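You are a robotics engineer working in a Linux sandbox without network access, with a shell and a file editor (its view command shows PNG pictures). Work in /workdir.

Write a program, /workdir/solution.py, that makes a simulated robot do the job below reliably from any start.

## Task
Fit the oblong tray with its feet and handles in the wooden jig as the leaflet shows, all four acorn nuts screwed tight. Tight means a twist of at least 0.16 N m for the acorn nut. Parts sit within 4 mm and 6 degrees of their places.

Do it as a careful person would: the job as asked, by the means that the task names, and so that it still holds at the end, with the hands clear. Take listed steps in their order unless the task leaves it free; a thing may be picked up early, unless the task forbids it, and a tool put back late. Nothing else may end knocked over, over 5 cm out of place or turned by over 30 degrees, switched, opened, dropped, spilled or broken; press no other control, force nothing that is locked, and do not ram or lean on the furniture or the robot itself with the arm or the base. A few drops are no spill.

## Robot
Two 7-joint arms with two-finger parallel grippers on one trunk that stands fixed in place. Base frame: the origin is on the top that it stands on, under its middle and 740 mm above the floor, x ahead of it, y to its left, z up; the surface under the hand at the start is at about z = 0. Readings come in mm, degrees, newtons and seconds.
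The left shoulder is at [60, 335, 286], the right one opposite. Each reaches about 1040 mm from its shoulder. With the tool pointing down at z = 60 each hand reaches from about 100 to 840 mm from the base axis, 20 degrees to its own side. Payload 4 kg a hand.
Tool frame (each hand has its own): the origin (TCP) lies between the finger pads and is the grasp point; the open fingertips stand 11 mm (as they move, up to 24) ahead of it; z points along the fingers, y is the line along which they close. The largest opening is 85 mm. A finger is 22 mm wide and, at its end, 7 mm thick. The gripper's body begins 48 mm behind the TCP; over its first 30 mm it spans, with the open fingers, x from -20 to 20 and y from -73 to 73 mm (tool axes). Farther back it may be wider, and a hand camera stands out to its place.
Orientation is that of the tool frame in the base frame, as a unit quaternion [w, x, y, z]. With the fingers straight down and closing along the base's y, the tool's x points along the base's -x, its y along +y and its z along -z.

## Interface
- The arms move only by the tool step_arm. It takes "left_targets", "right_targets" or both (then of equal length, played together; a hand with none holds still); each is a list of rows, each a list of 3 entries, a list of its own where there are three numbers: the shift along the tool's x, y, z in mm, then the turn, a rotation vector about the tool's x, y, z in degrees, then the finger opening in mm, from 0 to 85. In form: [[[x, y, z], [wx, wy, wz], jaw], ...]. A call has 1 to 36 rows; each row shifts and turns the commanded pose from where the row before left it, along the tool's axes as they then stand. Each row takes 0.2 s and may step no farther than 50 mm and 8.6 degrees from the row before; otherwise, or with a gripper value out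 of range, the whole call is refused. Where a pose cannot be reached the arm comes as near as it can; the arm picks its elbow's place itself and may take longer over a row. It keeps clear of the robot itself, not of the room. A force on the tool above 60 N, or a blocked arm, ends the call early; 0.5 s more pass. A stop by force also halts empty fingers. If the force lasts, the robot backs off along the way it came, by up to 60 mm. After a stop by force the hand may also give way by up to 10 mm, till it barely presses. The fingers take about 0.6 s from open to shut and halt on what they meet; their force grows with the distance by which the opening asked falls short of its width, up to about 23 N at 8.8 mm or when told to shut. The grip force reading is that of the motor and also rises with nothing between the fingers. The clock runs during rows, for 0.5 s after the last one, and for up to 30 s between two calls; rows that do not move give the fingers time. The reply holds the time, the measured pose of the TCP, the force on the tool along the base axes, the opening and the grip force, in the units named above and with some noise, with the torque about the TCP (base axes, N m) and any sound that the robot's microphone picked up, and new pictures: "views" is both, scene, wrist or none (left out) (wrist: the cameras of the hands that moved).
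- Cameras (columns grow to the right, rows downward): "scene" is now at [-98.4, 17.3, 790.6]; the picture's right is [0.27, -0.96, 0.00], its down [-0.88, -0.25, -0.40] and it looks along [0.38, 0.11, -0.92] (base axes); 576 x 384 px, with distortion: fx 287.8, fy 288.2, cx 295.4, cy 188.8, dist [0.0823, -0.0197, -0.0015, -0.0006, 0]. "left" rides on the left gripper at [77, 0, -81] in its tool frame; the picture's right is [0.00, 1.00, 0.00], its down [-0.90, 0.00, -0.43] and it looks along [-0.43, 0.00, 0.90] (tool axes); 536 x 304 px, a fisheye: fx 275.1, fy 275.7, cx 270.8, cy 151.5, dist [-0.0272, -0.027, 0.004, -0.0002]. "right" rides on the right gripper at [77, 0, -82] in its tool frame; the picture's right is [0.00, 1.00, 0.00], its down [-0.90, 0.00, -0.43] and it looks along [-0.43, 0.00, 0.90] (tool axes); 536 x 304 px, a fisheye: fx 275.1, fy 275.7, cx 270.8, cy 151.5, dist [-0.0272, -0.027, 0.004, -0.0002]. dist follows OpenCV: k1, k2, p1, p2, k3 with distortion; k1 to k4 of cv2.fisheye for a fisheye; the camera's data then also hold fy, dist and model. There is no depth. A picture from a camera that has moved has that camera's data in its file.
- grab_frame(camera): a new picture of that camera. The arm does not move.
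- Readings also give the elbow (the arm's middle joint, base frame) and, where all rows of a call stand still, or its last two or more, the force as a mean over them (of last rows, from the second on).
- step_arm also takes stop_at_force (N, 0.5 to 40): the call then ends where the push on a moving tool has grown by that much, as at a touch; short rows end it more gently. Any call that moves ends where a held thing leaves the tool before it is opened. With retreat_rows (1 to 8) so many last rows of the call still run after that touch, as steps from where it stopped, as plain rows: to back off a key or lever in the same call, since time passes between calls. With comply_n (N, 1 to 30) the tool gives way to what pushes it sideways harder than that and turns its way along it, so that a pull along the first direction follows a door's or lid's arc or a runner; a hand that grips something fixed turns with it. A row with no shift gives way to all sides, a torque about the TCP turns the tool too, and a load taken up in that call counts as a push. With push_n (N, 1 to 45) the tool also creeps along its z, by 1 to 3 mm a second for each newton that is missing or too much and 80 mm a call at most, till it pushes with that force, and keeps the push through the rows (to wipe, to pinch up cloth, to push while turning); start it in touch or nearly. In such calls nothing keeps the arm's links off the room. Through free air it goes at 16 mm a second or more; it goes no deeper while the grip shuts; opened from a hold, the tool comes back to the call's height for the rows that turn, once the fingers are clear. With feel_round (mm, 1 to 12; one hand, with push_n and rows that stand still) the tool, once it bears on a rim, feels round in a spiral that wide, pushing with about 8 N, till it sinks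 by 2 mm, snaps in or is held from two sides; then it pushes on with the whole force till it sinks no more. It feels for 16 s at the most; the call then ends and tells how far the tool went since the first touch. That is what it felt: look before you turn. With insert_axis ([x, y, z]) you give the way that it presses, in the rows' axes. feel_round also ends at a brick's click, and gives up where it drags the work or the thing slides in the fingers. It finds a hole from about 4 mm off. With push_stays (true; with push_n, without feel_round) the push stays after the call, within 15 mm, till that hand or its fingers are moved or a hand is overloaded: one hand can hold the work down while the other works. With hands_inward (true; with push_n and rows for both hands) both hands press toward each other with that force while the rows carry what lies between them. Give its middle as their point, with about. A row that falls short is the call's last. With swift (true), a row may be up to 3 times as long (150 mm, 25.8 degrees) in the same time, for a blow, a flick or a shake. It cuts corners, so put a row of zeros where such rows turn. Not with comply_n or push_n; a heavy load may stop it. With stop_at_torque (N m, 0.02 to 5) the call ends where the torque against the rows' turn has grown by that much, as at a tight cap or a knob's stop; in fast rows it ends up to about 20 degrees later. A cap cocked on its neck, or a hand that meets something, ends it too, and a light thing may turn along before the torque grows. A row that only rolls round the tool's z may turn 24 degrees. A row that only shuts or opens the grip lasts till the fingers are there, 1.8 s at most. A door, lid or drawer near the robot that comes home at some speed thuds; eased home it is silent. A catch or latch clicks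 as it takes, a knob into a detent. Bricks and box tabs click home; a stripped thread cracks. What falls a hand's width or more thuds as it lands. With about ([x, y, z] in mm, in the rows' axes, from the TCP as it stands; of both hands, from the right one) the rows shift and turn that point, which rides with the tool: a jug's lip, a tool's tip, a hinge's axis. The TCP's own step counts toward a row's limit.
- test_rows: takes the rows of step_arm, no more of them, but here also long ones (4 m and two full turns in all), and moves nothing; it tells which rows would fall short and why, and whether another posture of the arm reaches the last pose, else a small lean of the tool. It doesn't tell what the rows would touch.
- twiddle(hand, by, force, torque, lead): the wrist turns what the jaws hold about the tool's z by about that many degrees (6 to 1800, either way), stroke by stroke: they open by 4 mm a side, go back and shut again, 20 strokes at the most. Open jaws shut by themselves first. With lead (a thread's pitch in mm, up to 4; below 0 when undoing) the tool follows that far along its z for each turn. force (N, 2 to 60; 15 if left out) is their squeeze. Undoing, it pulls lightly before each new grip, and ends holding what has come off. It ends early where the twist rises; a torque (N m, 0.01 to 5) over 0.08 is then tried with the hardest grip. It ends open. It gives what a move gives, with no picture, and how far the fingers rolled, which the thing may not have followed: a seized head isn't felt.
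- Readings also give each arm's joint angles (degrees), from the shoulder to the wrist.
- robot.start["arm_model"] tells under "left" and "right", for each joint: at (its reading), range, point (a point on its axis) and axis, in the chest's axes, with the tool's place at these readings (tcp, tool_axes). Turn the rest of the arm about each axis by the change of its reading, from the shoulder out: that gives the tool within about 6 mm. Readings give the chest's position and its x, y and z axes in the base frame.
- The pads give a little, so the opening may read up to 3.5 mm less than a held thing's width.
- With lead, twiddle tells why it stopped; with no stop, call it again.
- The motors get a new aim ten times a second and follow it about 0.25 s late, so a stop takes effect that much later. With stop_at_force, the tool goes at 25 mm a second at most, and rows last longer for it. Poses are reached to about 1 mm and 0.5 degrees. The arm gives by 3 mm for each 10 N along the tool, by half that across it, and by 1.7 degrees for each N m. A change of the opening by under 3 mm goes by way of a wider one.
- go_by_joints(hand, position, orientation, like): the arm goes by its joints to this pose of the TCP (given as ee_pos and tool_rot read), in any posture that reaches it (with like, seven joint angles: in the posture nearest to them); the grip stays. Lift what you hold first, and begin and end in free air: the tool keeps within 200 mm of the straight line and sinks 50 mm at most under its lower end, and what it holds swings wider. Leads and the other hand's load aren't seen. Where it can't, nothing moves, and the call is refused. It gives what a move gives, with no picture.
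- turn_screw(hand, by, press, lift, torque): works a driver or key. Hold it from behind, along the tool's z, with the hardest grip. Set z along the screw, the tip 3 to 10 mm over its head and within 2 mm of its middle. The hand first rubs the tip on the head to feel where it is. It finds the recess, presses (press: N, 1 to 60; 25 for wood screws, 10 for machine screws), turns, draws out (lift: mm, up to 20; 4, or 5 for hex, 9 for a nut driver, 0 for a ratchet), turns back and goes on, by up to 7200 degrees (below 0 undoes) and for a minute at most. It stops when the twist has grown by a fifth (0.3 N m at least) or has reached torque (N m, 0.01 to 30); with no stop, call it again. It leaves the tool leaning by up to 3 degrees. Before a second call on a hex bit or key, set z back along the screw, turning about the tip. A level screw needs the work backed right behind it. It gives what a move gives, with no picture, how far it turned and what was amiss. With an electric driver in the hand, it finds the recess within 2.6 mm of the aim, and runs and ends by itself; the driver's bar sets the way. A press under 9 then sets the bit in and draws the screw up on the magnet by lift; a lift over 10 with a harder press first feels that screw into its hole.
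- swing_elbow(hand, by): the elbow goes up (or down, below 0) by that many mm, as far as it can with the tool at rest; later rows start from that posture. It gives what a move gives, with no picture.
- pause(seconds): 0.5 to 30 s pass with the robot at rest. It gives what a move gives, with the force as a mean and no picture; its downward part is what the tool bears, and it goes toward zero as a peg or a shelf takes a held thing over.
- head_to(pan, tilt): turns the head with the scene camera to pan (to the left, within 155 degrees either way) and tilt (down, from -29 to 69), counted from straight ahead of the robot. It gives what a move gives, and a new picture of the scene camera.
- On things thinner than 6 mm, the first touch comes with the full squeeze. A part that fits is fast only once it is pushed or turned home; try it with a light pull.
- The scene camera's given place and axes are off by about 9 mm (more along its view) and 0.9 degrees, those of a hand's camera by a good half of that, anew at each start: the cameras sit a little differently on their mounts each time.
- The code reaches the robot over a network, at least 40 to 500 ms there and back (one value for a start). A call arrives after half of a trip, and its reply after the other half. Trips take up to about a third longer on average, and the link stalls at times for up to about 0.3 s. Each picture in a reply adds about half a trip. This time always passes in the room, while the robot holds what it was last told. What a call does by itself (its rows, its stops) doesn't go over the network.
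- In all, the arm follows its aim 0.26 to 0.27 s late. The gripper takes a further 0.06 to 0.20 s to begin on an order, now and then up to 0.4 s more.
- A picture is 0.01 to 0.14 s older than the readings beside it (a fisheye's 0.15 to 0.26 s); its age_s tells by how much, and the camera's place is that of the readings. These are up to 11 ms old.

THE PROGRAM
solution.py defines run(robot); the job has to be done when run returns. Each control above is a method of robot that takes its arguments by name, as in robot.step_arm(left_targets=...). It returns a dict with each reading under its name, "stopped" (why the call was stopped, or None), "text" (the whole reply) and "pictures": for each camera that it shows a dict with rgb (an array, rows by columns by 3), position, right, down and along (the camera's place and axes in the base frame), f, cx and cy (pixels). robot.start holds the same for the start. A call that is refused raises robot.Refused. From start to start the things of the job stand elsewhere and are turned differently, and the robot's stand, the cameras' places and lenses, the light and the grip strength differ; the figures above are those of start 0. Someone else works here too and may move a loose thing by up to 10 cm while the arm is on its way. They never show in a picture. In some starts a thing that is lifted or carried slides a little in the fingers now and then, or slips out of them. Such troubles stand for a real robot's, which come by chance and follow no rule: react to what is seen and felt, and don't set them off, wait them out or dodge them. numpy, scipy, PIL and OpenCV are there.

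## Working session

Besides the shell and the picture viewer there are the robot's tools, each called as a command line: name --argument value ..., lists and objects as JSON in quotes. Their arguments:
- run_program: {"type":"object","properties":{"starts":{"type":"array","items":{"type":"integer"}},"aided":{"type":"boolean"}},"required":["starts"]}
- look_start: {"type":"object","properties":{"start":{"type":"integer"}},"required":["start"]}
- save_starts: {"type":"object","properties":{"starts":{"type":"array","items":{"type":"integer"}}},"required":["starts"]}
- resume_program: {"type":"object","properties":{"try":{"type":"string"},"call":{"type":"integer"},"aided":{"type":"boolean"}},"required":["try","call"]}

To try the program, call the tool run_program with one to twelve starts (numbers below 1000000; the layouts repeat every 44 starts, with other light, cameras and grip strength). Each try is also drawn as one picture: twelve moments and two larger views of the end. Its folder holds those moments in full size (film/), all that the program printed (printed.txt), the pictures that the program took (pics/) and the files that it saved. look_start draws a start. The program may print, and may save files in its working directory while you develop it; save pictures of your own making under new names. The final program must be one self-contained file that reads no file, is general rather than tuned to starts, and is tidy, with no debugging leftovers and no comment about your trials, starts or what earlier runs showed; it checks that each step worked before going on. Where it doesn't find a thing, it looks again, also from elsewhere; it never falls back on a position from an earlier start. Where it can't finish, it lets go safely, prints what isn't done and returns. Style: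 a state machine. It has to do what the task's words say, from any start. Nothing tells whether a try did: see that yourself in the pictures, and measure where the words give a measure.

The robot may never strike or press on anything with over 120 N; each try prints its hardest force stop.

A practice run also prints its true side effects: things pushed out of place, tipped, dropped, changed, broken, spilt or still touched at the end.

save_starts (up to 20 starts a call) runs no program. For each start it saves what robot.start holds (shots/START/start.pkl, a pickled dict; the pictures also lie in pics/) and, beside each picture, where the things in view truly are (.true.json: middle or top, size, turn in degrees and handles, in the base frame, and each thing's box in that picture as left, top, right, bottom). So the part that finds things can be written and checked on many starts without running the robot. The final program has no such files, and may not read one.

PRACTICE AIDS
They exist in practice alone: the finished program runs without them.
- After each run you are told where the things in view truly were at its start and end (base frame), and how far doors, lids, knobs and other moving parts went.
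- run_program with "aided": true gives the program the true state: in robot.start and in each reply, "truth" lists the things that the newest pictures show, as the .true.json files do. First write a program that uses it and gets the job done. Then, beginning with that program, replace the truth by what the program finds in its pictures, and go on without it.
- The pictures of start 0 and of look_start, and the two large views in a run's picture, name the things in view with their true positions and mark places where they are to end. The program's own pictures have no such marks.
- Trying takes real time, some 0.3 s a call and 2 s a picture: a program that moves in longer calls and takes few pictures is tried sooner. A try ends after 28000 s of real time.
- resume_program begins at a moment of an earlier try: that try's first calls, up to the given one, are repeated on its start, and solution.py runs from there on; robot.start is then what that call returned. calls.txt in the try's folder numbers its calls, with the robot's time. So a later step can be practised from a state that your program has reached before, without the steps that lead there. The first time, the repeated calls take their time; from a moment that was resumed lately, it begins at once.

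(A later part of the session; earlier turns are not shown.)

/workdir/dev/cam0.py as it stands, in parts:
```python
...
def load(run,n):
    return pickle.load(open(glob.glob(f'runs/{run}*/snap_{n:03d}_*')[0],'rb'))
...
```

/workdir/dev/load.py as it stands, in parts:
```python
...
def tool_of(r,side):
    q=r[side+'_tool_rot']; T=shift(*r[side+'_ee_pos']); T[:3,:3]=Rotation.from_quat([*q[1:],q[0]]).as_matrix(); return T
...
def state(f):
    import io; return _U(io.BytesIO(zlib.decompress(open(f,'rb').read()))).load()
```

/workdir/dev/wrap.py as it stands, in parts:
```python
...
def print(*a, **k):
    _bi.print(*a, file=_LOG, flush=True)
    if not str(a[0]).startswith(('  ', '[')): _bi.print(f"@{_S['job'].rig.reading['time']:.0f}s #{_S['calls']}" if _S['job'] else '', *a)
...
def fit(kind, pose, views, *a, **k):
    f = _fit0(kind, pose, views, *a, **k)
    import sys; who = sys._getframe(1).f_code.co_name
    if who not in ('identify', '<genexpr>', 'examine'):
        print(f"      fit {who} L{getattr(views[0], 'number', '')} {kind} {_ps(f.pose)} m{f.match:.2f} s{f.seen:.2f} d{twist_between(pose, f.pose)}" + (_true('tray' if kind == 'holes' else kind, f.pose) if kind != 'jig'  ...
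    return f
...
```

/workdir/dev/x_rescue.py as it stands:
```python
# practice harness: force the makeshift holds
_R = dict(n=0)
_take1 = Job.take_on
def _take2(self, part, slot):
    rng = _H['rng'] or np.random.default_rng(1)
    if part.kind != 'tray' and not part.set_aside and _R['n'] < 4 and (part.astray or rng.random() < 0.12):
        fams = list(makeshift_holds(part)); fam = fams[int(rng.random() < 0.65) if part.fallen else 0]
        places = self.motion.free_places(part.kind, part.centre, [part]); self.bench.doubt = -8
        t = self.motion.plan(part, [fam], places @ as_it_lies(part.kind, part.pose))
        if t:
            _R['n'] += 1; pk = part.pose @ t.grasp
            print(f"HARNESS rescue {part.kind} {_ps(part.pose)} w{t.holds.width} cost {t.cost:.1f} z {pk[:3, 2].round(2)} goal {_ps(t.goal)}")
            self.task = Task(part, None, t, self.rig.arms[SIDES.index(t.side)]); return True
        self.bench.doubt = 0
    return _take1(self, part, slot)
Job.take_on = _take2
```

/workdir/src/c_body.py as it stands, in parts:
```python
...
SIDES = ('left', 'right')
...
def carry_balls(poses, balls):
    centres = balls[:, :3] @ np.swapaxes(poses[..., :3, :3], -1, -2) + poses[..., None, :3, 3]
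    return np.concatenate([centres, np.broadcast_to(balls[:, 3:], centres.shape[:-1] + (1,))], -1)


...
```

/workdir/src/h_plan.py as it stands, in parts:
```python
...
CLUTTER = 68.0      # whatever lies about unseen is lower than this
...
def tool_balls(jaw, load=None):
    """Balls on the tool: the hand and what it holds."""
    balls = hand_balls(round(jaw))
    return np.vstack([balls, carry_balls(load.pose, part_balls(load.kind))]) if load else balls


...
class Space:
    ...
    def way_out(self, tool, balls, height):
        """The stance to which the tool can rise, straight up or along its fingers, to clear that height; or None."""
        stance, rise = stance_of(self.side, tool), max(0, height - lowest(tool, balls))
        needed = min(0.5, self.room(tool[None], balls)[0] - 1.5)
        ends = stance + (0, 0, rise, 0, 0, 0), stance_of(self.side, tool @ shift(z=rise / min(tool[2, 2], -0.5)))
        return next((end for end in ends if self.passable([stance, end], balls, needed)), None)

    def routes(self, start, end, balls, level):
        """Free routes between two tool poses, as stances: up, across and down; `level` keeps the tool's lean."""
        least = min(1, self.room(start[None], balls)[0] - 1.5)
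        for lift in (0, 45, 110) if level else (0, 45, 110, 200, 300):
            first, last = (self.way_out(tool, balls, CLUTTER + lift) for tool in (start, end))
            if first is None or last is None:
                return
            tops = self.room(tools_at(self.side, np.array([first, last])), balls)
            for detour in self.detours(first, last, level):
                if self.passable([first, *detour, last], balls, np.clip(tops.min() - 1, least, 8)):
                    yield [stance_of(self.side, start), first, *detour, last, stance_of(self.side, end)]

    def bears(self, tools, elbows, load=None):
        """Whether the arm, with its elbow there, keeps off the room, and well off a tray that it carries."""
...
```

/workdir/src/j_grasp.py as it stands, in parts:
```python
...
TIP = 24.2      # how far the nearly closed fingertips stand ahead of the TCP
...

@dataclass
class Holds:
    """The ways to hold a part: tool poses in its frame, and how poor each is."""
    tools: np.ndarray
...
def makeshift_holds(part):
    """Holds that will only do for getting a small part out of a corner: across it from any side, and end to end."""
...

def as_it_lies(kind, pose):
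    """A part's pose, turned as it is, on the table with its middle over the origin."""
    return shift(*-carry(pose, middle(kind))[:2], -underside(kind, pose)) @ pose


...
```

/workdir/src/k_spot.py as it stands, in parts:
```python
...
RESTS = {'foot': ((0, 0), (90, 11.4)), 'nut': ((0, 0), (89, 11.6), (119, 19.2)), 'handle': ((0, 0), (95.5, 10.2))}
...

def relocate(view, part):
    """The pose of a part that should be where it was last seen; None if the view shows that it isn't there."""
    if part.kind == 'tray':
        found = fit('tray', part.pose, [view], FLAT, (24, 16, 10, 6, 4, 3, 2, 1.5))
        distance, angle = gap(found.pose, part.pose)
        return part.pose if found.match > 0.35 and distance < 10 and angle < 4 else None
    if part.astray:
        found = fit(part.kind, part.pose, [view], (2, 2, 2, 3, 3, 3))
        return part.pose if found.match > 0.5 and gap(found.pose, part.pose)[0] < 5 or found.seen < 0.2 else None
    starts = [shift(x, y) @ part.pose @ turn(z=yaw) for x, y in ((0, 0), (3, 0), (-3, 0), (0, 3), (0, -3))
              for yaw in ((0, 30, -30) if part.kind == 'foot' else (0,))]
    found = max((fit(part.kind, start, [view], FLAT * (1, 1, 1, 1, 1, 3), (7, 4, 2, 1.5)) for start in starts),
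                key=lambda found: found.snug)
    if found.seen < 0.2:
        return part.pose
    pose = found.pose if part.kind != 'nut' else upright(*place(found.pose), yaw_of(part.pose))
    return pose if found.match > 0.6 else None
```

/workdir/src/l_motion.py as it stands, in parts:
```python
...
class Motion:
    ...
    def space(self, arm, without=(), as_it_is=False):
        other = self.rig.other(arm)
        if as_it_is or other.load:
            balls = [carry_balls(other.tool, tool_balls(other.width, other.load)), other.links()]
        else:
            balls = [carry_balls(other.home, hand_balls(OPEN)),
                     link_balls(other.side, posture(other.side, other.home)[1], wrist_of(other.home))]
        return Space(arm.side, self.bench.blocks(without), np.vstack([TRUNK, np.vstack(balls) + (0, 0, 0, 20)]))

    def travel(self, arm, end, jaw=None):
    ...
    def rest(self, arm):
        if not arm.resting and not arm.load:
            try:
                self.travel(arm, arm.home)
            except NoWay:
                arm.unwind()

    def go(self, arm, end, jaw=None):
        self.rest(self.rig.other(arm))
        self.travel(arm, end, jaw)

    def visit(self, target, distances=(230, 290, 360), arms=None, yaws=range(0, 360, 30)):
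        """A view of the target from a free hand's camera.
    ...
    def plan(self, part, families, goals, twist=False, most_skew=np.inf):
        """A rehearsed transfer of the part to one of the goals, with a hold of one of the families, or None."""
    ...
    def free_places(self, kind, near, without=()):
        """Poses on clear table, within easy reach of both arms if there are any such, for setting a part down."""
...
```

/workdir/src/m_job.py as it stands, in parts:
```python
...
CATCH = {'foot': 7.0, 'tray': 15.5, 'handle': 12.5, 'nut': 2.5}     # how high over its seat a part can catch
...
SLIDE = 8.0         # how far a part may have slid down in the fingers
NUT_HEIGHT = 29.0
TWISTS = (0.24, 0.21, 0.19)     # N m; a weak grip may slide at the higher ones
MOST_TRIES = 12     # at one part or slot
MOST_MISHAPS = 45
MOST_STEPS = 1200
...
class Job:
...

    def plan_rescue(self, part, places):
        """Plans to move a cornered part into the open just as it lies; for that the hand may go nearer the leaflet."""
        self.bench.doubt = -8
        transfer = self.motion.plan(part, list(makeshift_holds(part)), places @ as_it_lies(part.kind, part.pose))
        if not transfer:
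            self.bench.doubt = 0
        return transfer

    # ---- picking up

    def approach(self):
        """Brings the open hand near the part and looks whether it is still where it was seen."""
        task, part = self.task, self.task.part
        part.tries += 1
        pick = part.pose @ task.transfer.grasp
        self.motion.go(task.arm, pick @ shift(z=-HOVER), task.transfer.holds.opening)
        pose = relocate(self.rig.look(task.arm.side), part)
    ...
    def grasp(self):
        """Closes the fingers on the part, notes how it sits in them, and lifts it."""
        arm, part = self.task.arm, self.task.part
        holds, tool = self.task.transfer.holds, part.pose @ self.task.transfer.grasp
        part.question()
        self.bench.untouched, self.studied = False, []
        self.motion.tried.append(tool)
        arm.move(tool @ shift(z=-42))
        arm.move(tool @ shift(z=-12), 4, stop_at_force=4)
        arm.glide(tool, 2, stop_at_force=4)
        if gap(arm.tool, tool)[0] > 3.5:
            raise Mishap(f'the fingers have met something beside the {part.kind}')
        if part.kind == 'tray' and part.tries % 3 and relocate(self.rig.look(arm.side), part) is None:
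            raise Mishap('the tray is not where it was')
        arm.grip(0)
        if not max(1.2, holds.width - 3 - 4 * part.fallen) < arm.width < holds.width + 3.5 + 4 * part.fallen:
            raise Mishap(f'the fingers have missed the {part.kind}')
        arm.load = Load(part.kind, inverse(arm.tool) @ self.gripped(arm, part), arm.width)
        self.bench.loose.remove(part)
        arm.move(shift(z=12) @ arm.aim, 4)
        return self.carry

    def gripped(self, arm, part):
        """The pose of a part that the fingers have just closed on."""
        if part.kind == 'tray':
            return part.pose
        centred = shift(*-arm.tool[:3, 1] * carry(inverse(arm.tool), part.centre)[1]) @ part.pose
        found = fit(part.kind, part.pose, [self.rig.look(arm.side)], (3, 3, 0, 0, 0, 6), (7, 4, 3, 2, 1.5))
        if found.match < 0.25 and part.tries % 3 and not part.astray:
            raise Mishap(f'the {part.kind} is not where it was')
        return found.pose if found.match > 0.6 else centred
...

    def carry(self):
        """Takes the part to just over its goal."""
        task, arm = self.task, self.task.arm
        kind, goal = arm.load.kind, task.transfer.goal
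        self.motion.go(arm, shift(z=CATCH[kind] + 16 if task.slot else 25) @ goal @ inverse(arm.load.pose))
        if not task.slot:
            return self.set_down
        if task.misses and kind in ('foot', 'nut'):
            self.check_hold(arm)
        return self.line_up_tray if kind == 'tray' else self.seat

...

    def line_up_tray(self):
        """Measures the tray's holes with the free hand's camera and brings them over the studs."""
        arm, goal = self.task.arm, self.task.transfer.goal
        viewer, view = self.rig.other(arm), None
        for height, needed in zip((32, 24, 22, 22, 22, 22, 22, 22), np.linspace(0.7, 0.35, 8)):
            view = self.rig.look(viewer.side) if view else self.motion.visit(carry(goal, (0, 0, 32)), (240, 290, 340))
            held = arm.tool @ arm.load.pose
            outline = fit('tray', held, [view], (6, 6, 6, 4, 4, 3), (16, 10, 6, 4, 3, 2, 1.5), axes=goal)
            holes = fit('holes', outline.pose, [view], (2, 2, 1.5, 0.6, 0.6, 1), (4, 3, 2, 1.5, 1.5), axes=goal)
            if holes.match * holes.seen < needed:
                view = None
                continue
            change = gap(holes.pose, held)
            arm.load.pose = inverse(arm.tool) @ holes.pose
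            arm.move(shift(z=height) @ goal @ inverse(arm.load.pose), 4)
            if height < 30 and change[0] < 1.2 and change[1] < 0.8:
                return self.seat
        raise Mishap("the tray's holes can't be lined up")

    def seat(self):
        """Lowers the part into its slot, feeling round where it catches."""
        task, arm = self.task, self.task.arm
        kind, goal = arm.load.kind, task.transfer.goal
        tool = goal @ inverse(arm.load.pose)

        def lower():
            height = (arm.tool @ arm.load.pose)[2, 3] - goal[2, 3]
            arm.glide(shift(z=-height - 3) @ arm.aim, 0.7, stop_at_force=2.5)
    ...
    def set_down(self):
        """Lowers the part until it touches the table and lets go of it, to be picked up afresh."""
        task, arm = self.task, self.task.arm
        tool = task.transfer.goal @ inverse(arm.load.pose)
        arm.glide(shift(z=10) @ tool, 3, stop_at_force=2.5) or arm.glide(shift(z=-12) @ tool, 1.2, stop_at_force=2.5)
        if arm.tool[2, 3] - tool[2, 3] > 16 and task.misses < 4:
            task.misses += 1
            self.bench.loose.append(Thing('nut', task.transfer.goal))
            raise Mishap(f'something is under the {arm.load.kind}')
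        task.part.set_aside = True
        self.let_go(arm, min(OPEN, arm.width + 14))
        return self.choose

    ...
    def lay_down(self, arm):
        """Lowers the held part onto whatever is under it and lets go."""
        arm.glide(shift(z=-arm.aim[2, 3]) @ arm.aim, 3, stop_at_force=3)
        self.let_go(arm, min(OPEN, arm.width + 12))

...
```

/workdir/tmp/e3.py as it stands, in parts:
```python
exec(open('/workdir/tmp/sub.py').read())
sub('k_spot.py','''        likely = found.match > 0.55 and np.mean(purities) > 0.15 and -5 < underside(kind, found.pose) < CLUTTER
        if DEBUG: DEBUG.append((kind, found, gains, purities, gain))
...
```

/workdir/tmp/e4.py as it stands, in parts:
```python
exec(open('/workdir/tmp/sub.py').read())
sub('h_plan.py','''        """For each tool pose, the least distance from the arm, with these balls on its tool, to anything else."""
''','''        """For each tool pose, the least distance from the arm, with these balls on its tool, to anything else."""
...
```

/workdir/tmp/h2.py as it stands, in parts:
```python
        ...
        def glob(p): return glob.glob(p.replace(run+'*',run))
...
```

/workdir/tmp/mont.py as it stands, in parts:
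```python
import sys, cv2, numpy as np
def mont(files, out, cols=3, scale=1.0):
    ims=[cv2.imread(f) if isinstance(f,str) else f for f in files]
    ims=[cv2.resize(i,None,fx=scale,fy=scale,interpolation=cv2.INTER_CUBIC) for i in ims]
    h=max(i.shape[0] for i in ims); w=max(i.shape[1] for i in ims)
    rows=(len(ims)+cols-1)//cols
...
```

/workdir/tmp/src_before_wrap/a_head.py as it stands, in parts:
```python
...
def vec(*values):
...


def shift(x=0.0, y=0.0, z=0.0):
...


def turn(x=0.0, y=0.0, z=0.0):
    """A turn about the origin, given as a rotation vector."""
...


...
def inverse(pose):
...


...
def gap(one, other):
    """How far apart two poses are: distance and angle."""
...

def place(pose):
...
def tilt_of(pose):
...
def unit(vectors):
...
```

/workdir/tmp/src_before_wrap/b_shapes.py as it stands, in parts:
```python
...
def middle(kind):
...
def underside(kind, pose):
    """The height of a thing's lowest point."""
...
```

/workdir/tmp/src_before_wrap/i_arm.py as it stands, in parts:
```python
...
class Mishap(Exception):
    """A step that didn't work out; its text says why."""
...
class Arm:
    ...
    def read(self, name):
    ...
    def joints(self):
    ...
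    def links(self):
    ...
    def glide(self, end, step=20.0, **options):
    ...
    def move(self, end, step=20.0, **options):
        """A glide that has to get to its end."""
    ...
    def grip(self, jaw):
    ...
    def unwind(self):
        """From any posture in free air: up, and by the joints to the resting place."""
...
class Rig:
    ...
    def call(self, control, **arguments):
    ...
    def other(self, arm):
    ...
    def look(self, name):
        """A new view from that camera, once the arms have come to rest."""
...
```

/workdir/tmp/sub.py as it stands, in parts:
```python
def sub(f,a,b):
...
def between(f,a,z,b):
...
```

```bash
cd /workdir; for r in 034_start56 032_start44 031_start13 031_start16 031_start24 034_start29; do echo "== $r"; awk '/plan tray/{f=1} f&&n<22{print; n++}' runs/$r/log.txt | cut -c1-200; done
```

```text
== 034_start56
      plan tray (327.2 311.7 0.0 y93.1 t0.0) q1.00 -> tray: left cost 2.9 skew 0.0 goal (329.4 0.3 43.0 y90.0 t0.0)
[1546s #899 cpu76] approach
      fit relocate L147 tray (324.1 311.6 0.0 y90.4 t0.0) m0.58 s0.54 d[-3.1 -0.1  0.   0.   0.  -2.7] err[-2.9 -0.4 -0.4 y-2.6 T0 z0]
      relocate L147 tray was err[0.2 -0.3 -0.4 y0.1 T0 z0] -> (327.2 311.7 0.0 y93.1 t0.0) err[0.2 -0.3 -0.4 y0.1 T0 z0]
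[1552s #903 cpu76] grasp
      fit relocate L148 tray (322.7 309.7 0.0 y92.9 t0.0) m0.81 s0.47 d[-4.5 -2.1  0.   0.   0.  -0.2] err[-4.3 -2.3 -0.4 y-0.1 T0 z0]
      relocate L148 tray was err[0.2 -0.3 -0.4 y0.1 T0 z0] -> (327.2 311.7 0.0 y93.1 t0.0) err[0.2 -0.3 -0.4 y0.1 T0 z0]
[1564s #910 cpu76] carry
[1569s #912 cpu76] line_up_tray
      fit line_up_tray L149 tray (326.8 7.7 54.8 y87.4 t6.8) m0.81 s0.83 d[ -5.    8.2 -19.4   4.4  -5.3  -3.1] err[-0.3 0.9 -0.7 y0.4 T7 z35]
      fit line_up_tray L149 holes (326.6 7.0 55.3 y87.1 t6.6) m1.00 s1.00 d[-0.2 -0.7  0.5  0.2  0.4 -0.2] err[-0.4 0.1 -0.1 y0.1 T7 z35]
      fit line_up_tray L150 tray (334.6 1.1 56.7 y90.6 t11.8) m0.73 s0.81 d[  5.7  -0.7 -19.5  -0.7 -11.8   0.9] err[-0.8 1.2 -0.9 y-0.4 T11 z37]
      fit line_up_tray L150 holes (334.6 0.8 57.1 y90.5 t11.6) m1.00 s1.00 d[ 0.  -0.4  0.4  0.   0.2 -0.1] err[-0.7 0.8 -0.5 y-0.5 T11 z37]
      fit line_up_tray L151 tray (332.5 -0.2 52.9 y90.9 t9.2) m0.81 s0.87 d[  4.2  -1.1 -15.6  -0.2  -9.2   0.9] err[-0.3 0.7 -0.7 y-0.1 T9 z38]
      fit line_up_tray L151 holes (332.4 -0.8 53.2 y90.7 t8.9) m0.97 s1.00 d[-0.1 -0.5  0.3  0.1  0.2 -0.2] err[-0.4 0.2 -0.3 y-0.3 T9 z38]
      #923 step_arm {'the left forearm leant on something, up to 12 N': ''}
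      fit line_up_tray L152 tray (334.0 -5.3 49.9 y93.0 t9.8) m0.80 s0.85 d[  3.9  -4.7 -13.7  -2.3  -8.1   2.6] err[-0.9 1.3 -0.6 y-0.0 T9 z27]
      fit line_up_tray L152 holes (333.9 -5.7 50.5 y93.0 t9.4) m1.00 s1.00 d[-0.1 -0.4  0.6 -0.   0.4  0. ] err[-0.9 0.8 -0.1 y0.0 T9 z27]
      #926 step_arm {'left hand out of reach, approached as far as the arm can': 'row 1 (row 1: joint 6 at its end (1 is at the shoulder); short by 2.0 mm and 3.0 degrees)'}
the left arm was stopped: out of reach
[1593s #926 cpu76] recover
[1593s #926 cpu76] put_away
== 032_start44
      plan tray (325.4 377.4 0.0 y24.8 t0.0) q1.00 -> tray: left cost 0.8 skew 0.2 goal (379.6 50.6 43.0 y90.0 t0.0)
[299s #211 cpu18] approach
      fit relocate L38 tray (319.7 379.9 0.0 y25.1 t0.0) m0.86 s0.59 d[-5.8  2.5  0.   0.   0.   0.3] err[-6.3 2.9 -0.4 y0.1 T0 z0]
      relocate L38 tray was err[-0.6 0.4 -0.4 y-0.2 T0 z0] -> (325.4 377.4 0.0 y24.8 t0.0) err[-0.6 0.4 -0.4 y-0.2 T0 z0]
[305s #215 cpu18] grasp
      fit relocate L39 tray (318.7 376.1 0.0 y23.5 t0.0) m0.77 s0.54 d[-6.7 -1.3  0.   0.   0.  -1.4] err[-7.3 -0.9 -0.4 y-1.5 T0 z0]
      relocate L39 tray was err[-0.6 0.4 -0.4 y-0.2 T0 z0] -> (325.4 377.4 0.0 y24.8 t0.0) err[-0.6 0.4 -0.4 y-0.2 T0 z0]
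[314s #222 cpu18] carry
[320s #224 cpu18] line_up_tray
      fit line_up_tray L40 tray (382.0 50.9 60.0 y90.2 t5.3) m0.86 s0.62 d[  0.3  -0.3 -14.5  -0.   -5.6   0.2] err[-0.1 -0.1 -0.4 y0.2 T6 z48]
      fit line_up_tray L40 holes (381.2 51.4 60.9 y90.3 t5.6) m0.89 s1.00 d[-0.7  0.6  0.8  0.3 -0.3  0.1] err[-0.9 0.4 0.4 y0.3 T6 z48]
      fit line_up_tray L41 tray (381.6 49.1 66.5 y90.3 t4.3) m0.86 s0.61 d[ 2.3 -1.  -8.  -0.1 -4.2  0.3] err[0.7 0.1 -0.9 y0.3 T5 z57]
      fit line_up_tray L41 holes (380.9 49.8 67.5 y90.3 t4.5) m0.96 s1.00 d[-0.7  0.7  1.   0.3 -0.2 -0. ] err[-0.0 0.7 0.1 y0.3 T5 z57]
      fit line_up_tray L42 tray (379.0 49.5 65.0 y89.8 t1.7) m0.82 s0.60 d[ 0.8 -0.4 -3.2 -0.2 -1.6 -0.4] err[-0.3 0.6 -1.4 y-0.2 T2 z62]
      fit line_up_tray L42 holes (378.6 50.2 66.0 y90.2 t1.8) m0.93 s1.00 d[-0.5  0.7  0.9  0.5 -0.   0.5] err[-0.8 1.1 -0.4 y0.2 T2 z62]
      fit line_up_tray L43 tray (380.8 48.7 63.7 y89.9 t0.6) m0.87 s0.61 d[ 0.8 -1.1 -2.2 -0.4 -0.5 -0.2] err[-0.3 0.8 -0.7 y-0.1 T1 z62]
      fit line_up_tray L43 holes (380.4 49.3 64.2 y90.1 t0.5) m0.91 s1.00 d[-0.3  0.6  0.5  0.4 -0.2  0.2] err[-0.7 1.3 -0.2 y0.1 T1 z62]
      fit line_up_tray L44 tray (380.6 50.2 64.9 y89.4 t0.6) m0.87 s0.60 d[ 0.3 -0.1 -0.2 -0.5  0.3 -0.5] err[0.6 0.3 -0.5 y-0.6 T1 z64]
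      fit line_up_tray L44 holes (379.8 50.7 65.2 y89.9 t0.4) m0.93 s0.98 d[-0.7  0.5  0.3  0.2 -0.3  0.5] err[-0.2 0.8 -0.2 y-0.1 T1 z64]
[338s #241 cpu19] seat
      lowered: off goal [-0.3 -0.1 -0.9 -0.   0.2 -0.1] F[0.0, 0.0, -2.8] w5.9 touch
[345s #243 cpu19] release
== 031_start13
      plan tray (864.4 69.5 0.0 y68.0 t0.0) q1.00 -> tray: left cost 1.4 skew 0.2 goal (600.8 20.4 43.0 y-0.0 t0.0)
[452s #329 cpu30] approach
      fit relocate L61 tray (865.8 69.2 0.0 y66.3 t0.0) m0.51 s0.63 d[ 1.4 -0.3  0.   0.   0.  -1.7] err[1.8 0.2 -0.4 y-1.7 T0 z0]
      relocate L61 tray was err[0.4 0.5 -0.4 y0.0 T0 z0] -> (864.4 69.5 0.0 y68.0 t0.0) err[0.4 0.5 -0.4 y0.0 T0 z0]
[456s #333 cpu30] grasp
      fit relocate L62 tray (863.4 64.4 0.0 y67.3 t0.0) m0.80 s0.57 d[-1.  -5.1  0.   0.   0.  -0.8] err[-0.6 -4.6 -0.4 y-0.7 T0 z0]
      relocate L62 tray was err[0.4 0.5 -0.4 y0.0 T0 z0] -> (864.4 69.5 0.0 y68.0 t0.0) err[0.4 0.5 -0.4 y0.0 T0 z0]
[467s #340 cpu30] carry
HARNESS drop tray at (619.0 13.6 74.6 y3.8 t0.2) row 20/21 width 2.6
[477s #347 cpu30] line_up_tray
      fit line_up_tray L63 tray (599.4 12.5 57.7 y0.0 t0.8) m0.63 s0.54 d[ -0.4  -7.  -15.3   0.3   0.1  -0.2] err[0.4 1.4 -1.7 y0.0 T1 z58]
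      fit line_up_tray L63 holes (600.2 11.9 58.7 y-0.1 t0.5) m0.93 s1.00 d[ 0.8 -0.6  1.  -0.3 -0.2 -0.1] err[1.1 0.8 -0.7 y-0.1 T1 z58]
      fit line_up_tray L64 tray (601.9 18.7 71.1 y-0.0 t2.2) m0.26 s0.58 d[ 1.8 -1.1 -3.2 -2.1 -0.5 -0.1] err[3.8 -2.9 13.7 y-0.0 T10 z39]
      fit line_up_tray L64 holes (599.3 23.1 70.1 y-0.3 t2.3) m0.61 s1.00 d[-2.5  4.4 -1.  -0.1  0.3 -0.3] err[1.3 1.6 12.7 y-0.3 T10 z39]
      fit line_up_tray L65 tray (589.5 17.3 84.8 y-2.8 t11.0) m0.45 s0.63 d[-10.5  -2.5  10.5   1.1 -11.2  -2.7] err[-10.7 -5.9 27.2 y-2.8 T10 z39]
      fit line_up_tray L65 holes (591.1 17.3 83.9 y-4.0 t11.5) m0.32 s1.00 d[ 1.6  0.  -0.9 -0.2 -0.5 -1.2] err[-9.3 -5.8 26.3 y-4.0 T10 z39]
      fit line_up_tray L66 tray (598.4 24.0 57.2 y-0.6 t10.0) m0.93 s0.78 d[ -1.6   4.2 -17.   10.   -0.4  -0.7] err[0.3 -1.0 -0.3 y-0.6 T10 z39]
      fit line_up_tray L66 holes (598.8 24.5 57.8 y-0.2 t10.1) m0.82 s0.79 d[ 0.4  0.5  0.6  0.1 -0.1  0.4] err[0.8 -0.6 0.2 y-0.2 T10 z39]
      fit line_up_tray L67 tray (599.3 23.2 52.8 y-1.0 t7.0) m0.90 s0.78 d[ -1.4   2.9 -12.8   7.1   0.   -1.2] err[0.3 -0.2 -0.6 y0.0 T7 z40]
      fit line_up_tray L67 holes (599.7 23.8 53.3 y-0.5 t7.0) m0.79 s0.79 d[ 0.4  0.7  0.5 -0.  -0.1  0.5] err[0.8 0.4 -0.2 y0.5 T7 z40]
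      fit line_up_tray L68 tray (599.4 23.6 53.1 y-1.0 t7.1) m0.90 s0.78 d[ -1.4   2.5 -12.    6.9  -0.1  -0.9] err[0.4 -0.8 -0.4 y0.0 T7 z40]
      fit line_up_tray L68 holes (599.8 24.2 53.8 y-0.6 t7.0) m0.85 s0.79 d[ 0.4  0.6  0.7 -0.1  0.   0.4] err[0.8 -0.2 0.3 y0.4 T7 z40]
== 031_start16
      plan tray (346.2 423.2 0.0 y80.6 t0.0) q1.00 -> tray: left cost 1.3 skew 0.2 goal (380.5 99.0 43.0 y-90.0 t0.0)
[421s #246 cpu17] approach
      fit relocate L43 tray (342.4 422.3 0.0 y81.9 t0.0) m0.75 s0.59 d[-3.9 -0.9  0.   0.   0.   1.2] err[-3.6 -1.7 -0.4 y0.9 T0 z0]
      relocate L43 tray was err[0.2 -0.8 -0.4 y-0.4 T0 z0] -> (346.2 423.2 0.0 y80.6 t0.0) err[0.2 -0.8 -0.4 y-0.4 T0 z0]
[427s #250 cpu17] grasp
      fit relocate L44 tray (345.3 421.9 0.0 y78.9 t0.0) m0.44 s0.47 d[-0.9 -1.3  0.   0.   0.  -1.7] err[-0.7 -2.1 -0.4 y-2.1 T0 z0]
      relocate L44 tray was err[0.2 -0.8 -0.4 y-0.4 T0 z0] -> (346.2 423.2 0.0 y80.6 t0.0) err[0.2 -0.8 -0.4 y-0.4 T0 z0]
[438s #257 cpu17] carry
[452s #260 cpu17] line_up_tray
      fit line_up_tray L45 tray (380.2 98.5 60.0 y-89.7 t6.1) m0.95 s0.84 d[  1.2  -0.8 -14.4  -0.2   6.1   0.5] err[0.4 -1.5 -1.5 y0.3 T6 z50]
      fit line_up_tray L45 holes (380.1 98.6 60.5 y-89.7 t6.0) m1.00 s1.00 d[-0.1  0.2  0.6  0.  -0.1 -0.1] err[0.3 -1.3 -0.9 y0.3 T6 z50]
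      fit line_up_tray L46 tray (381.2 98.2 75.0 y-89.7 t0.7) m0.99 s0.80 d[ 0.1  0.1 -1.  -0.1  0.4  0.1] err[1.3 -0.7 -1.4 y0.3 T1 z74]
      fit line_up_tray L46 holes (380.8 98.3 75.6 y-89.8 t0.5) m1.00 s1.00 d[-0.4  0.   0.6  0.1 -0.3 -0.1] err[0.8 -0.6 -0.8 y0.2 T1 z74]
[464s #268 cpu18] seat
      lowered: off goal [-0.   0.6 -1.4  0.   0.1  0.1] F[0.2, 0.0, -3.6] w4.1 touch
[473s #270 cpu18] release
      fit shows L47 tray (381.9 98.0 43.0 y89.9 t0.0) m0.53 s0.63 d[ 1.4 -1.   0.   0.   0.  -0.1] err[0.9 -2.0 -0.4 y-0.1 T0 z43]
[478s #274 cpu18] choose
[478s #274 cpu18] inspect
      swing {'hand': 'left', 'by': 4.6624603781365295} now off 61.0
      fit shows L48 tray (381.3 99.1 43.0 y89.7 t0.0) m0.72 s0.77 d[ 0.8  0.   0.   0.   0.  -0.3] err[0.3 -0.9 -0.4 y-0.3 T0 z43]
      spot L48 
== 031_start24
      plan tray (380.8 389.1 0.0 y178.8 t0.0) q1.00 -> tray: left cost 0.7 skew 0.0 goal (379.7 50.7 43.0 y90.0 t0.0)
[1805s #925 cpu86] approach
      fit relocate L158 tray (382.5 391.0 0.0 y178.1 t0.0) m0.65 s0.63 d[ 1.7  1.9  0.   0.   0.  -0.7] err[0.5 3.0 -0.4 y-0.9 T0 z0]
      relocate L158 tray was err[-1.2 1.1 -0.4 y-0.2 T0 z0] -> (380.8 389.1 0.0 y178.8 t0.0) err[-1.2 1.1 -0.4 y-0.2 T0 z0]
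[1810s #929 cpu86] grasp
      fit relocate L159 tray (377.5 393.5 0.0 y178.3 t0.0) m0.72 s0.55 d[-3.2  4.3  0.   0.   0.  -0.5] err[-4.5 5.5 -0.4 y-0.7 T0 z0]
      relocate L159 tray was err[-1.2 1.1 -0.4 y-0.2 T0 z0] -> (380.8 389.1 0.0 y178.8 t0.0) err[-1.2 1.1 -0.4 y-0.2 T0 z0]
[1824s #936 cpu86] carry
HARNESS drop tray at (378.9 52.3 75.4 y90.2 t0.0) row 27/27 width 3.8
[1838s #943 cpu86] line_up_tray
      fit line_up_tray L160 tray (383.5 49.5 55.3 y89.4 t7.0) m0.96 s0.80 d[  4.   -1.1 -18.1  -2.3   6.2  -0.9] err[-0.2 2.0 -0.2 y0.4 T7 z39]
      fit line_up_tray L160 holes (383.5 48.5 55.5 y89.1 t7.0) m0.56 s0.81 d[-0.  -1.   0.2  0.  -0.1 -0.3] err[-0.2 0.9 -0.0 y0.1 T7 z39]
      fit line_up_tray L161 tray (382.7 47.5 54.7 y89.0 t6.9) m0.85 s0.59 d[  3.2  -3.  -18.7  -1.8   6.2  -1.2] err[-0.9 -0.1 -0.8 y0.0 T7 z39]
      fit line_up_tray L161 holes (382.9 48.6 55.2 y89.1 t6.9) m0.77 s0.68 d[ 0.2  1.1  0.5 -0.1  0.   0. ] err[-0.7 1.0 -0.3 y0.1 T7 z39]
      fit line_up_tray L162 tray (383.5 48.1 54.5 y89.1 t7.3) m0.76 s0.65 d[  4.   -2.4 -18.9  -1.4   6.8  -1.2] err[-0.1 0.4 -1.0 y0.1 T7 z39]
      fit line_up_tray L162 holes (383.5 48.6 55.2 y89.0 t7.1) m0.83 s1.00 d[-0.   0.5  0.7 -0.3 -0.3 -0.1] err[-0.1 1.0 -0.3 y0.0 T7 z39]
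      fit line_up_tray L163 tray (379.4 48.7 57.8 y90.1 t3.5) m0.75 s0.64 d[-1.  -0.8 -6.1 -0.   3.   0.2] err[0.1 0.7 -0.6 y0.1 T4 z52]
      fit line_up_tray L163 holes (379.0 49.5 58.7 y90.0 t3.4) m0.98 s1.00 d[-0.4  0.8  0.9  0.1 -0.1 -0.1] err[-0.3 1.6 0.3 y-0.0 T4 z52]
      fit line_up_tray L164 tray (380.7 48.7 63.4 y89.9 t0.9) m0.81 s0.66 d[ 0.1 -0.8 -1.9  0.2  0.7 -0.1] err[0.9 0.7 -1.0 y-0.1 T1 z62]
      fit line_up_tray L164 holes (380.4 49.6 64.0 y89.9 t0.9) m0.93 s1.00 d[-0.3  0.9  0.5 -0.  -0.1 -0. ] err[0.6 1.6 -0.4 y-0.1 T1 z62]
      fit line_up_tray L165 tray (380.8 48.9 63.9 y90.0 t0.4) m0.81 s0.66 d[ 0.2 -0.8 -0.7 -0.1  0.2  0.1] err[0.9 -0.1 -0.5 y-0.0 T0 z64]
      fit line_up_tray L165 holes (380.6 49.7 64.4 y89.9 t0.3) m0.93 s1.00 d[-0.2  0.8  0.5  0.  -0.1 -0.1] err[0.6 0.7 0.0 y-0.1 T0 z64]
== 034_start29
      plan tray (889.0 81.9 0.0 y116.2 t0.0) q1.00 -> tray: left cost 4.4 skew 0.0 goal (599.5 19.0 43.0 y0.0 t0.0)
[361s #251 cpu23] approach
      fit relocate L45 tray (891.7 89.8 0.0 y116.5 t0.0) m0.80 s0.62 d[2.8 8.  0.  0.  0.  0.3] err[1.7 7.8 -0.4 y0.5 T0 z0]
      relocate L45 tray was err[-1.0 -0.1 -0.4 y0.2 T0 z0] -> (889.0 81.9 0.0 y116.2 t0.0) err[-1.0 -0.1 -0.4 y0.2 T0 z0]
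[367s #255 cpu23] grasp
      fit relocate L46 tray (889.9 88.1 0.0 y115.4 t0.0) m0.75 s0.54 d[ 1.   6.3  0.   0.   0.  -0.8] err[-0.1 6.1 -0.4 y-0.6 T0 z0]
      relocate L46 tray was err[-1.0 -0.1 -0.4 y0.2 T0 z0] -> (889.0 81.9 0.0 y116.2 t0.0) err[-1.0 -0.1 -0.4 y0.2 T0 z0]
[378s #262 cpu23] carry
[395s #265 cpu23] line_up_tray
      fit line_up_tray L47 tray (599.5 16.9 63.1 y0.2 t4.3) m0.74 s0.56 d[ -0.2  -0.7 -10.9   4.3   0.    0.4] err[-1.5 0.1 -1.4 y0.2 T4 z56]
      fit line_up_tray L47 holes (600.5 16.1 64.2 y-0.1 t4.3) m0.91 s1.00 d[ 1.  -0.8  1.2  0.  -0.1 -0.3] err[-0.6 -0.8 -0.2 y-0.1 T4 z56]
      fit line_up_tray L48 tray (598.0 20.3 72.3 y0.4 t0.2) m0.71 s0.55 d[-0.9  0.6 -1.3 -0.2  0.2  0.2] err[-1.0 -0.6 -1.1 y0.4 T0 z73]
      fit line_up_tray L48 holes (598.7 19.8 73.2 y0.2 t0.3) m0.93 s1.00 d[ 0.8 -0.6  0.9 -0.1 -0.3 -0.1] err[-0.3 -1.2 -0.2 y0.2 T0 z73]
[406s #273 cpu23] seat
      lowered: off goal [-0.4 -0.5 -1.7 -0.1  0.1  0.2] F[0.8, 0.7, -3.5] w3.3 touch
[414s #275 cpu23] release
      fit shows L49 tray (599.3 18.0 43.0 y178.8 t0.0) m0.43 s0.60 d[-0.2 -1.   0.   0.   0.  -1.2] err[-0.7 0.0 -0.4 y-1.2 T0 z43]
      swing {'hand': 'left', 'by': 45.937241094082765} now off 58.0
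      fit shows L50 tray (599.7 17.0 43.0 y-179.5 t0.0) m0.84 s0.73 d[ 0.2 -2.   0.   0.   0.   0.5] err[-0.3 -1.0 -0.4 y0.5 T0 z43]
[433s #286 cpu24] choose
[433s #286 cpu24] inspect
      fit shows L51 tray (599.3 17.1 43.0 y-180.0 t0.0) m0.98 s0.77 d[-0.3 -1.9  0.   0.   0.   0. ] err[-0.7 -0.9 -0.4 y0.0 T0 z43]
```

```bash
cd /workdir; cat tmp/d11.py; cat > tmp/d12.py <<'E'
exec(open('dev/load.py').read())
import glob
rows=[]
for D in sorted(glob.glob('runs/03[1-4]*')):
    for f in sorted(glob.glob(D+'/state_*_carry.pkl'))+sorted(glob.glob(D+'/state_*_line_up_tray.pkl')):
        try: k=state(f)
        except Exception as e: continue
        for side,a in zip(SIDES,k['arms']):
            if a['load'] and a['load'].kind=='tray':
                r=k['reading']; T=tool_of(r,side); c=carry(T@a['load'].pose,(0,0,6))-place(T)
                tq=vec(*r[side+'_wrist_torque']); ex=np.cross(c/1000,(0,0,-3.5))
                print(D[5:],f.split('_')[-1][:4],'lever %.0f'%np.hypot(*c[:2]),'T %.2f'%np.hypot(*tq[:2]),'ratio %.2f'%(tq@ex/(ex@ex)),'Fz',r[side+'_force'][2],'w',r[side+'_gripper_width'])
E
python3 tmp/d12.py | sort -k8 -n | awk 'NR<=14 || NR%6==0'
```

```text
exec(open('dev/load.py').read())
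import glob,sys,re
for D in sorted(glob.glob('runs/03[0-9]_start*')):
    fs=sorted(glob.glob(D+'/state_*.pkl'),key=lambda f:(int(f.split('state_')[1][:4]),__import__('os').path.getmtime(f)))
    try: log=open(D+'/log.txt').read()
    except: continue
    for i,f in enumerate(fs):
        if f.endswith('line_up_tray.pkl'):
            try: k=state(f); k0=state(fs[i-1])
            except Exception as e: continue
            t=k['task']; s=t['arm']; r=k['reading']; r0=k0['reading']; n=int(f.split('state_')[1][:4])
            m=re.search(rf"#{n} cpu\d+\] line_up_tray\n(?:.*\n)*? *fit line_up_tray L\d+ holes (\(.*?\)) m(\S+).*err(\[.*\])",log)
            g=t['transfer'].grasp; tips=carry(g,(0,0,TIP))
            print(D[5:],s[0],'pitch %3.0f x %3.0f'%(np.degrees(np.arcsin(g[0,2])),tips[0]),'lift: w',r0[s+'_gripper_width'],'g',r0[s+'_gripper_force'],'Fz',r0[s+'_force'][2],'T %.2f'%np.hypot(*r0[s+'_wrist_torque'][:2]),'| over: w',r[s+'_gripper_width'],'Fz',r[s+'_force'][2],'T %.2f'%np.hypot(*r[s+'_wrist_torque'][:2]),m and m[1].split()[2:],m and m[3].split()[-1])
034_start56 tray lever 102 T 0.27 ratio 0.33 Fz -2.0 w 3.1
031_start13 tray lever 101 T 0.14 ratio 0.40 Fz 0.1 w 2.6
034_start56 carr lever 102 T 0.21 ratio 0.59 Fz -0.6 w 2.9
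031_start18 carr lever 101 T 0.30 ratio 0.86 Fz -3.3 w 2.6
031_start23 carr lever 103 T 0.32 ratio 0.90 Fz -5.0 w 2.6
031_start21 carr lever 104 T 0.33 ratio 0.92 Fz -3.9 w 2.3
031_start20 carr lever 105 T 0.34 ratio 0.93 Fz -4.3 w 2.3
034_start57 carr lever 104 T 0.34 ratio 0.93 Fz -2.6 w 4.7
033_start57 carr lever 102 T 0.34 ratio 0.95 Fz -2.6 w 2.9
034_start57 carr lever 102 T 0.34 ratio 0.95 Fz -3.3 w 4.1
034_start52 carr lever 103 T 0.35 ratio 0.97 Fz -4.0 w 2.4
034_start54 tray lever 103 T 0.35 ratio 0.97 Fz -3.6 w 2.3
034_start62 carr lever 100 T 0.34 ratio 0.97 Fz -3.1 w 2.5
034_start56 tray lever 102 T 0.35 ratio 0.98 Fz -3.2 w 2.3
033_start62 tray lever 101 T 0.35 ratio 0.99 Fz -4.1 w 2.3
031_start18 carr lever 102 T 0.36 ratio 1.01 Fz -3.1 w 2.5
032_start28 tray lever 100 T 0.36 ratio 1.02 Fz -3.9 w 2.7
031_start19 tray lever 102 T 0.37 ratio 1.04 Fz -4.9 w 2.7
033_start57 tray lever 102 T 0.37 ratio 1.04 Fz -3.3 w 3.3
031_start24 tray lever 100 T 0.37 ratio 1.05 Fz -0.5 w 3.8
031_start20 carr lever 105 T 0.39 ratio 1.06 Fz -3.7 w 2.2
032_start51 carr lever 103 T 0.38 ratio 1.07 Fz -3.9 w 2.8
031_start18 tray lever 102 T 0.39 ratio 1.09 Fz -3.2 w 2.5
032_start47 carr lever 103 T 0.40 ratio 1.10 Fz -3.9 w 2.9
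034_start63 carr lever 102 T 0.40 ratio 1.11 Fz -4.1 w 4.0
031_start22 carr lever 101 T 0.40 ratio 1.13 Fz -3.9 w 2.6
031_start18 carr lever 103 T 0.41 ratio 1.14 Fz -3.7 w 2.2
032_start51 tray lever 102 T 0.41 ratio 1.16 Fz -3.6 w 2.8
031_start22 carr lever 100 T 0.44 ratio 1.26 Fz -3.6 w 2.6
```

```bash
cd /workdir; cat > tmp/e1.py <<'E'
exec(open('/workdir/tmp/sub.py').read())
# 1. tipping a fallen part to the next slope
between('j_grasp.py','def as_it_lies(','\n\n@dataclass','''def laid(kind, pose, slope=None):
    """A part's pose on the table with its middle over the origin: turned as it is, or tipped to that slope."""
    if slope is not None:
        pose = turn(*unit(np.cross((0, 0, 1), pose[:3, 2])) * (slope - tilt_of(pose))) @ pose
    return shift(*-carry(pose, middle(kind))[:2], -underside(kind, pose)) @ pose
''')
between('m_job.py','    def plan_rescue(','    # ---- picking up','''    def plan_rescue(self, part, places):
        """Plans to move a cornered part into the open, as near upright as can be; the hand may go nearer the leaflet."""
        self.bench.doubt, families = -8, list(makeshift_holds(part))
        for slope in [slope for slope, _ in RESTS[part.kind] if slope < tilt_of(part.pose) - 10] + [None]:
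            transfer = self.motion.plan(part, families, places @ laid(part.kind, part.pose, slope))
            if transfer:
                return transfer
        self.bench.doubt = 0
        return None

''')
sub('m_job.py','places @ as_it_lies(','places @ laid(')
sub('dev/x_rescue.py','as_it_lies','laid')
# 2. the tray
sub('h_plan.py','''        for lift in (0, 45, 110) if level else (0, 45, 110, 200, 300):
            first, last = (self.way_out(tool, balls, CLUTTER + lift) for tool in (start, end))
            if first is None or last is None:
                return
''','''        for lift in (50, 0, 110) if level else (0, 45, 110, 200, 300):
            first, last = (self.way_out(tool, balls, CLUTTER + lift) for tool in (start, end))
            if first is None or last is None:
                continue
''')
sub('m_job.py','''        arm.move(shift(z=12) @ arm.aim, 4)
        return self.carry
''','''        arm.move(shift(z=12) @ arm.aim, 4)
        if part.kind == 'tray' and part.tries % 3 and not part.astray and self.moment(arm) < 0.72 * TRAY_MOMENT:
            self.lay_down(arm)
            raise Mishap("the tray's far side has stayed on the table")
        return self.carry

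    def moment(self, arm):
        """The tipping moment that a hand at rest bears."""
        self.rig.call('pause', seconds=1)
        return np.hypot(*arm.read('wrist_torque')[:2])
''')
sub('m_job.py','NUT_HEIGHT = 29.0\n','NUT_HEIGHT = 29.0\nTRAY_MOMENT = 0.36  # N m, on a hand that holds the tray by its long side\nMOST_SAG = 15.0     # of the tray in the fingers\n')
between('m_job.py','    def carry(self):','        if not task.slot:','''    def carry(self):
        """Takes the part to just over its goal; the tray, which may sag, stays well above the studs if it can."""
        task, arm = self.task, self.task.arm
        kind, goal = arm.load.kind, task.transfer.goal
        for height in (75, 50) if task.slot and kind == 'tray' else ():
            with suppress(NoWay):
                self.motion.go(arm, shift(z=height) @ goal @ inverse(arm.load.pose))
                return self.line_up_tray
        self.motion.go(arm, shift(z=CATCH[kind] + 16 if task.slot else 25) @ goal @ inverse(arm.load.pose))
''')
between('m_job.py','    def line_up_tray(self):','    def seat(self):','''    def line_up_tray(self):
        """Measures the tray's holes with the free hand's camera and brings them over the studs."""
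        arm, transfer = self.task.arm, self.task.transfer
        viewer, view, height = self.rig.other(arm), None, np.inf
        for needed in np.linspace(0.7, 0.35, 9):
            held = arm.tool @ arm.load.pose
            view = self.rig.look(viewer.side) if view else self.motion.visit(place(held) - (0, 0, 10), (240, 290, 340))
            holes = find_holes(view, held, carry(transfer.grasp, (0, 0, TIP - 5)))
            if holes.match * holes.seen < needed:
                view = None
                continue
            arm.load.pose = inverse(arm.tool) @ holes.pose
            if gap(arm.load.pose, inverse(transfer.grasp))[1] > MOST_SAG:
                raise Mishap('the tray sags in the fingers')
            change, settled = gap(holes.pose, held), height < 30
            height = 22 if settled else 26 if change[1] < 2 else 40
            arm.move(shift(z=height) @ transfer.goal @ inverse(arm.load.pose), 4)
            if settled and change[0] < 1.2 and change[1] < 0.8:
                return self.seat
        raise Mishap("the tray's holes can't be lined up")

''')
sub('k_spot.py','def relocate(view, part):','''def find_holes(view, pose, grip):
    """The fit of the holes of a held tray, which may have sagged from that pose about the gripped point of its rim."""
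    starts = [pose @ shift(*grip) @ turn(x=sag * np.sign(grip[1])) @ shift(*-grip) for sag in (0, 6, 13, 21, 30)]
    outline = max((fit('tray', start, [view], (6, 6, 6, 4, 4, 3), (16, 10, 6, 4, 3, 2, 1.5), axes=start)
                   for start in starts), key=lambda found: found.snug)
    return fit('holes', outline.pose, [view], (2, 2, 1.5, 0.6, 0.6, 1), (4, 3, 2, 1.5, 1.5), axes=outline.pose)


def relocate(view, part):''')
sub('m_job.py','''        arm.glide(shift(z=10) @ tool, 3, stop_at_force=2.5) or arm.glide(shift(z=-12) @ tool, 1.2, stop_at_force=2.5)
''','''        force = 7 if arm.load.kind == 'tray' else 2.5
        if not arm.glide(shift(z=10) @ tool, 3, stop_at_force=force):
            arm.glide(shift(z=-12) @ tool, 1.2, stop_at_force=force)
''')
sub('m_job.py','''        task, arm = self.task, self.task.arm
        places = self.motion.free_places(arm.load.kind, place(arm.tool))
''','''        task, arm = self.task, self.task.arm
        if arm.load.kind == 'tray':     # if it has sagged, the table will push it back
            arm.load.pose = inverse(task.transfer.grasp)
            arm.glide(shift(z=max(0, 160 - arm.aim[2, 3])) @ arm.aim, 8)
        places = self.motion.free_places(arm.load.kind, place(arm.tool))
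''')
sub('l_motion.py','''            balls = [carry_balls(other.tool, tool_balls(other.width, other.load)), other.links()]
''','''            balls = [carry_balls(other.tool, tool_balls(other.width, other.load)), other.links()]
            balls += [own - (0, 0, 50, 0) for own in balls if other.load]     # it is about to come down
''')
# 3. posture at rest
sub('l_motion.py','''        if not arm.resting and not arm.load:
            try:
                self.travel(arm, arm.home)
            except NoWay:
                arm.unwind()
''','''        """Takes a free arm to its resting place, and there into the posture that the plans expect."""
        if not arm.resting and not arm.load:
            with suppress(NoWay):
                self.travel(arm, arm.home)
            if not arm.resting or abs(arm.joints[2]) > 15:
                arm.unwind()
''')
E
python3 tmp/e1.py; cat src/c_body.py | sed -n 1,114p
```

```text
# ---------------------------------------------------------------- the robot's body

SIDES = ('left', 'right')
OUTWARD = {'left': 1, 'right': -1}
SHOULDER = {side: vec(60, 330 * OUTWARD[side], 286) for side in SIDES}
UPPER_ARM, FOREARM, HAND = 420.8, 314.3, 309.6
SPAN = (256.0, 725.0)                       # from the shoulder to the wrist
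JOINT_LOW = vec(-170, -120, -1, 2, -165, 14, -168)
JOINT_HIGH = vec(170, 120, 1, 144, 165, 115, 168)
DOWN = np.diag([-1.0, 1.0, -1.0, 1.0])      # the tool, pointing down and closing along y
OPEN = 85.0


def wrapped(angle, period=360.0):
    return (angle + period / 2) % period - period / 2


def wrist_of(tools):
    return tools[..., :3, 3] - HAND * tools[..., :3, 2]


def posture(side, tools):
    """Joint angles and elbow's place for tool poses, with the elbow at its highest."""
    reach = wrist_of(tools) - SHOULDER[side]
    bearing = np.arctan2(reach[..., 1], reach[..., 0])
    cosine = (np.sum(reach ** 2, -1) - UPPER_ARM ** 2 - FOREARM ** 2) / (2 * UPPER_ARM * FOREARM)
    bend = np.arccos(np.clip(cosine, -1, 1))
    lean = (np.arctan2(np.hypot(reach[..., 0], reach[..., 1]), reach[..., 2])
            - np.arctan2(FOREARM * np.sin(bend), UPPER_ARM + FOREARM * np.cos(bend)))

    def heading(slope):
        return np.stack([np.sin(slope) * np.cos(bearing), np.sin(slope) * np.sin(bearing), np.cos(slope)], -1)

    forearm, under = heading(lean + bend), heading(lean + bend + np.pi / 2)
    wrist = np.stack([under, np.cross(forearm, under), forearm], -2) @ tools[..., :3, :3]
    sign = OUTWARD[side]
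    joints = np.stack([-sign * bearing, lean, 0 * lean, bend,
                       sign * np.arctan2(wrist[..., 1, 2], wrist[..., 0, 2]),
                       np.arccos(np.clip(wrist[..., 2, 2], -1, 1)),
                       np.pi + sign * np.arctan2(wrist[..., 2, 1], -wrist[..., 2, 0])], -1)
    return wrapped(np.degrees(joints)), SHOULDER[side] + UPPER_ARM * heading(lean)


def forward(side, joints):
    """For joint angles: the tool's pose, the elbow's place, and the tool's twist for a degree of each joint."""
    sign = OUTWARD[side]
    own_axes = np.array([(0, 0, -sign), *[(0, 1, 0), (0, 0, sign)] * 3])
    pose, points, axes = shift(*SHOULDER[side]), [], []
    angles = joints - vec(0, 0, 0, 0, 0, 0, 180)
    for axis, angle, length in zip(own_axes, angles, (0, 0, UPPER_ARM, 0, FOREARM, 0, HAND)):
        points.append(place(pose))
        axes.append(pose[:3, :3] @ axis)
        pose = pose @ turn(*axis * angle) @ shift(z=length)
    return pose, points[3], np.c_[np.radians(np.cross(axes, place(pose) - points)), axes].T


def trace(side, joints, tools):
    """The elbow's places along a way and the joints at its end; the robot turns its joints as little as it can."""
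    elbows = []
    for tool in np.repeat(tools, 2, 0):
        pose, elbow, slopes = forward(side, joints)
        joints = joints + slopes.T @ np.linalg.solve(slopes @ slopes.T + 0.002 * np.eye(6), twist_between(pose, tool))
        elbows.append(elbow)
    return np.array(elbows[1::2]), joints


def finger_blocks(jaw):
    """Both fingers as blocks in the tool frame; the tips move forward as they close."""
    half = jaw / 2
    joint = np.sqrt(57.5 ** 2 - (half - 5.7) ** 2) - 77.5
    finger = [((-11, 11), (half, half + 7), (joint + 25, joint + 44.5)),
              ((-11, 11), (half, half + 12), (joint + 5, joint + 25)),
              ((-14, 14), (half, half + 31), (joint - 17, joint + 5)),
              ((-18, 18), (half + 8, max(half + 31, 60)), (-80, joint - 15))]
    return [box(xs, sign * vec(*ys), zs) for xs, ys, zs in finger for sign in (1, -1)]


def balls_in(points):
    """Balls (x, y, z, radius) that fill the bounding box of the points."""
    low, high = points.min(0), points.max(0)
    radius = max(np.min(high - low) / 2, 3.0)
    rows = [np.linspace(a + radius, b - radius, int(np.ceil((b - a) / (2 * radius) - 0.1))) if b - a > 2.2 * radius
            else [(a + b) / 2] for a, b in zip(low, high)]
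    return np.array([(*centre, 1.12 * radius) for centre in itertools.product(*rows)])


def balls_along(start, end, radius, count):
    steps = np.linspace(0, 1, count)[:, None]
    centres = np.asarray(start)[..., None, :] * (1 - steps) + np.asarray(end)[..., None, :] * steps
    return np.concatenate([centres, np.full(centres.shape[:-1] + (1,), float(radius))], -1)


def carry_balls(poses, balls):
    centres = balls[:, :3] @ np.swapaxes(poses[..., :3, :3], -1, -2) + poses[..., None, :3, 3]
    return np.concatenate([centres, np.broadcast_to(balls[:, 3:], centres.shape[:-1] + (1,))], -1)


@lru_cache(maxsize=None)
def hand_balls(jaw):
    blocks = finger_blocks(jaw) + [box((-20, 20), (-42, 42), (-105, -48)), box((-54, -20), (-18, 18), (-120, -84)),
                                   box((64, 99), (-18, 18), (-116, -82)), box((30, 83), (-45, 45), (-175, -135))]
    return np.vstack([balls_in(block) for block in blocks] + [balls_along((0, 0, -125), (0, 0, -HAND), 46, 6)])


def link_balls(side, elbow, wrist):
    return np.concatenate([balls_along(SHOULDER[side], elbow, 64, 9), balls_along(elbow, wrist, 48, 8)], -2)


TRUNK = np.vstack([balls_along((-30, 0, 115), (-95, 0, 600), 28, 14), balls_along((-55, 0, 100), (48, 0, 100), 34, 4),
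                   balls_along((0, 0, 20), (0, 0, 50), 56, 2)]
                  + [balls_along(SHOULDER[side] * (1, 1, 0), SHOULDER[side], 54, 8) for side in SIDES]
                  + [np.r_[SHOULDER[side], 82] for side in SIDES])
```

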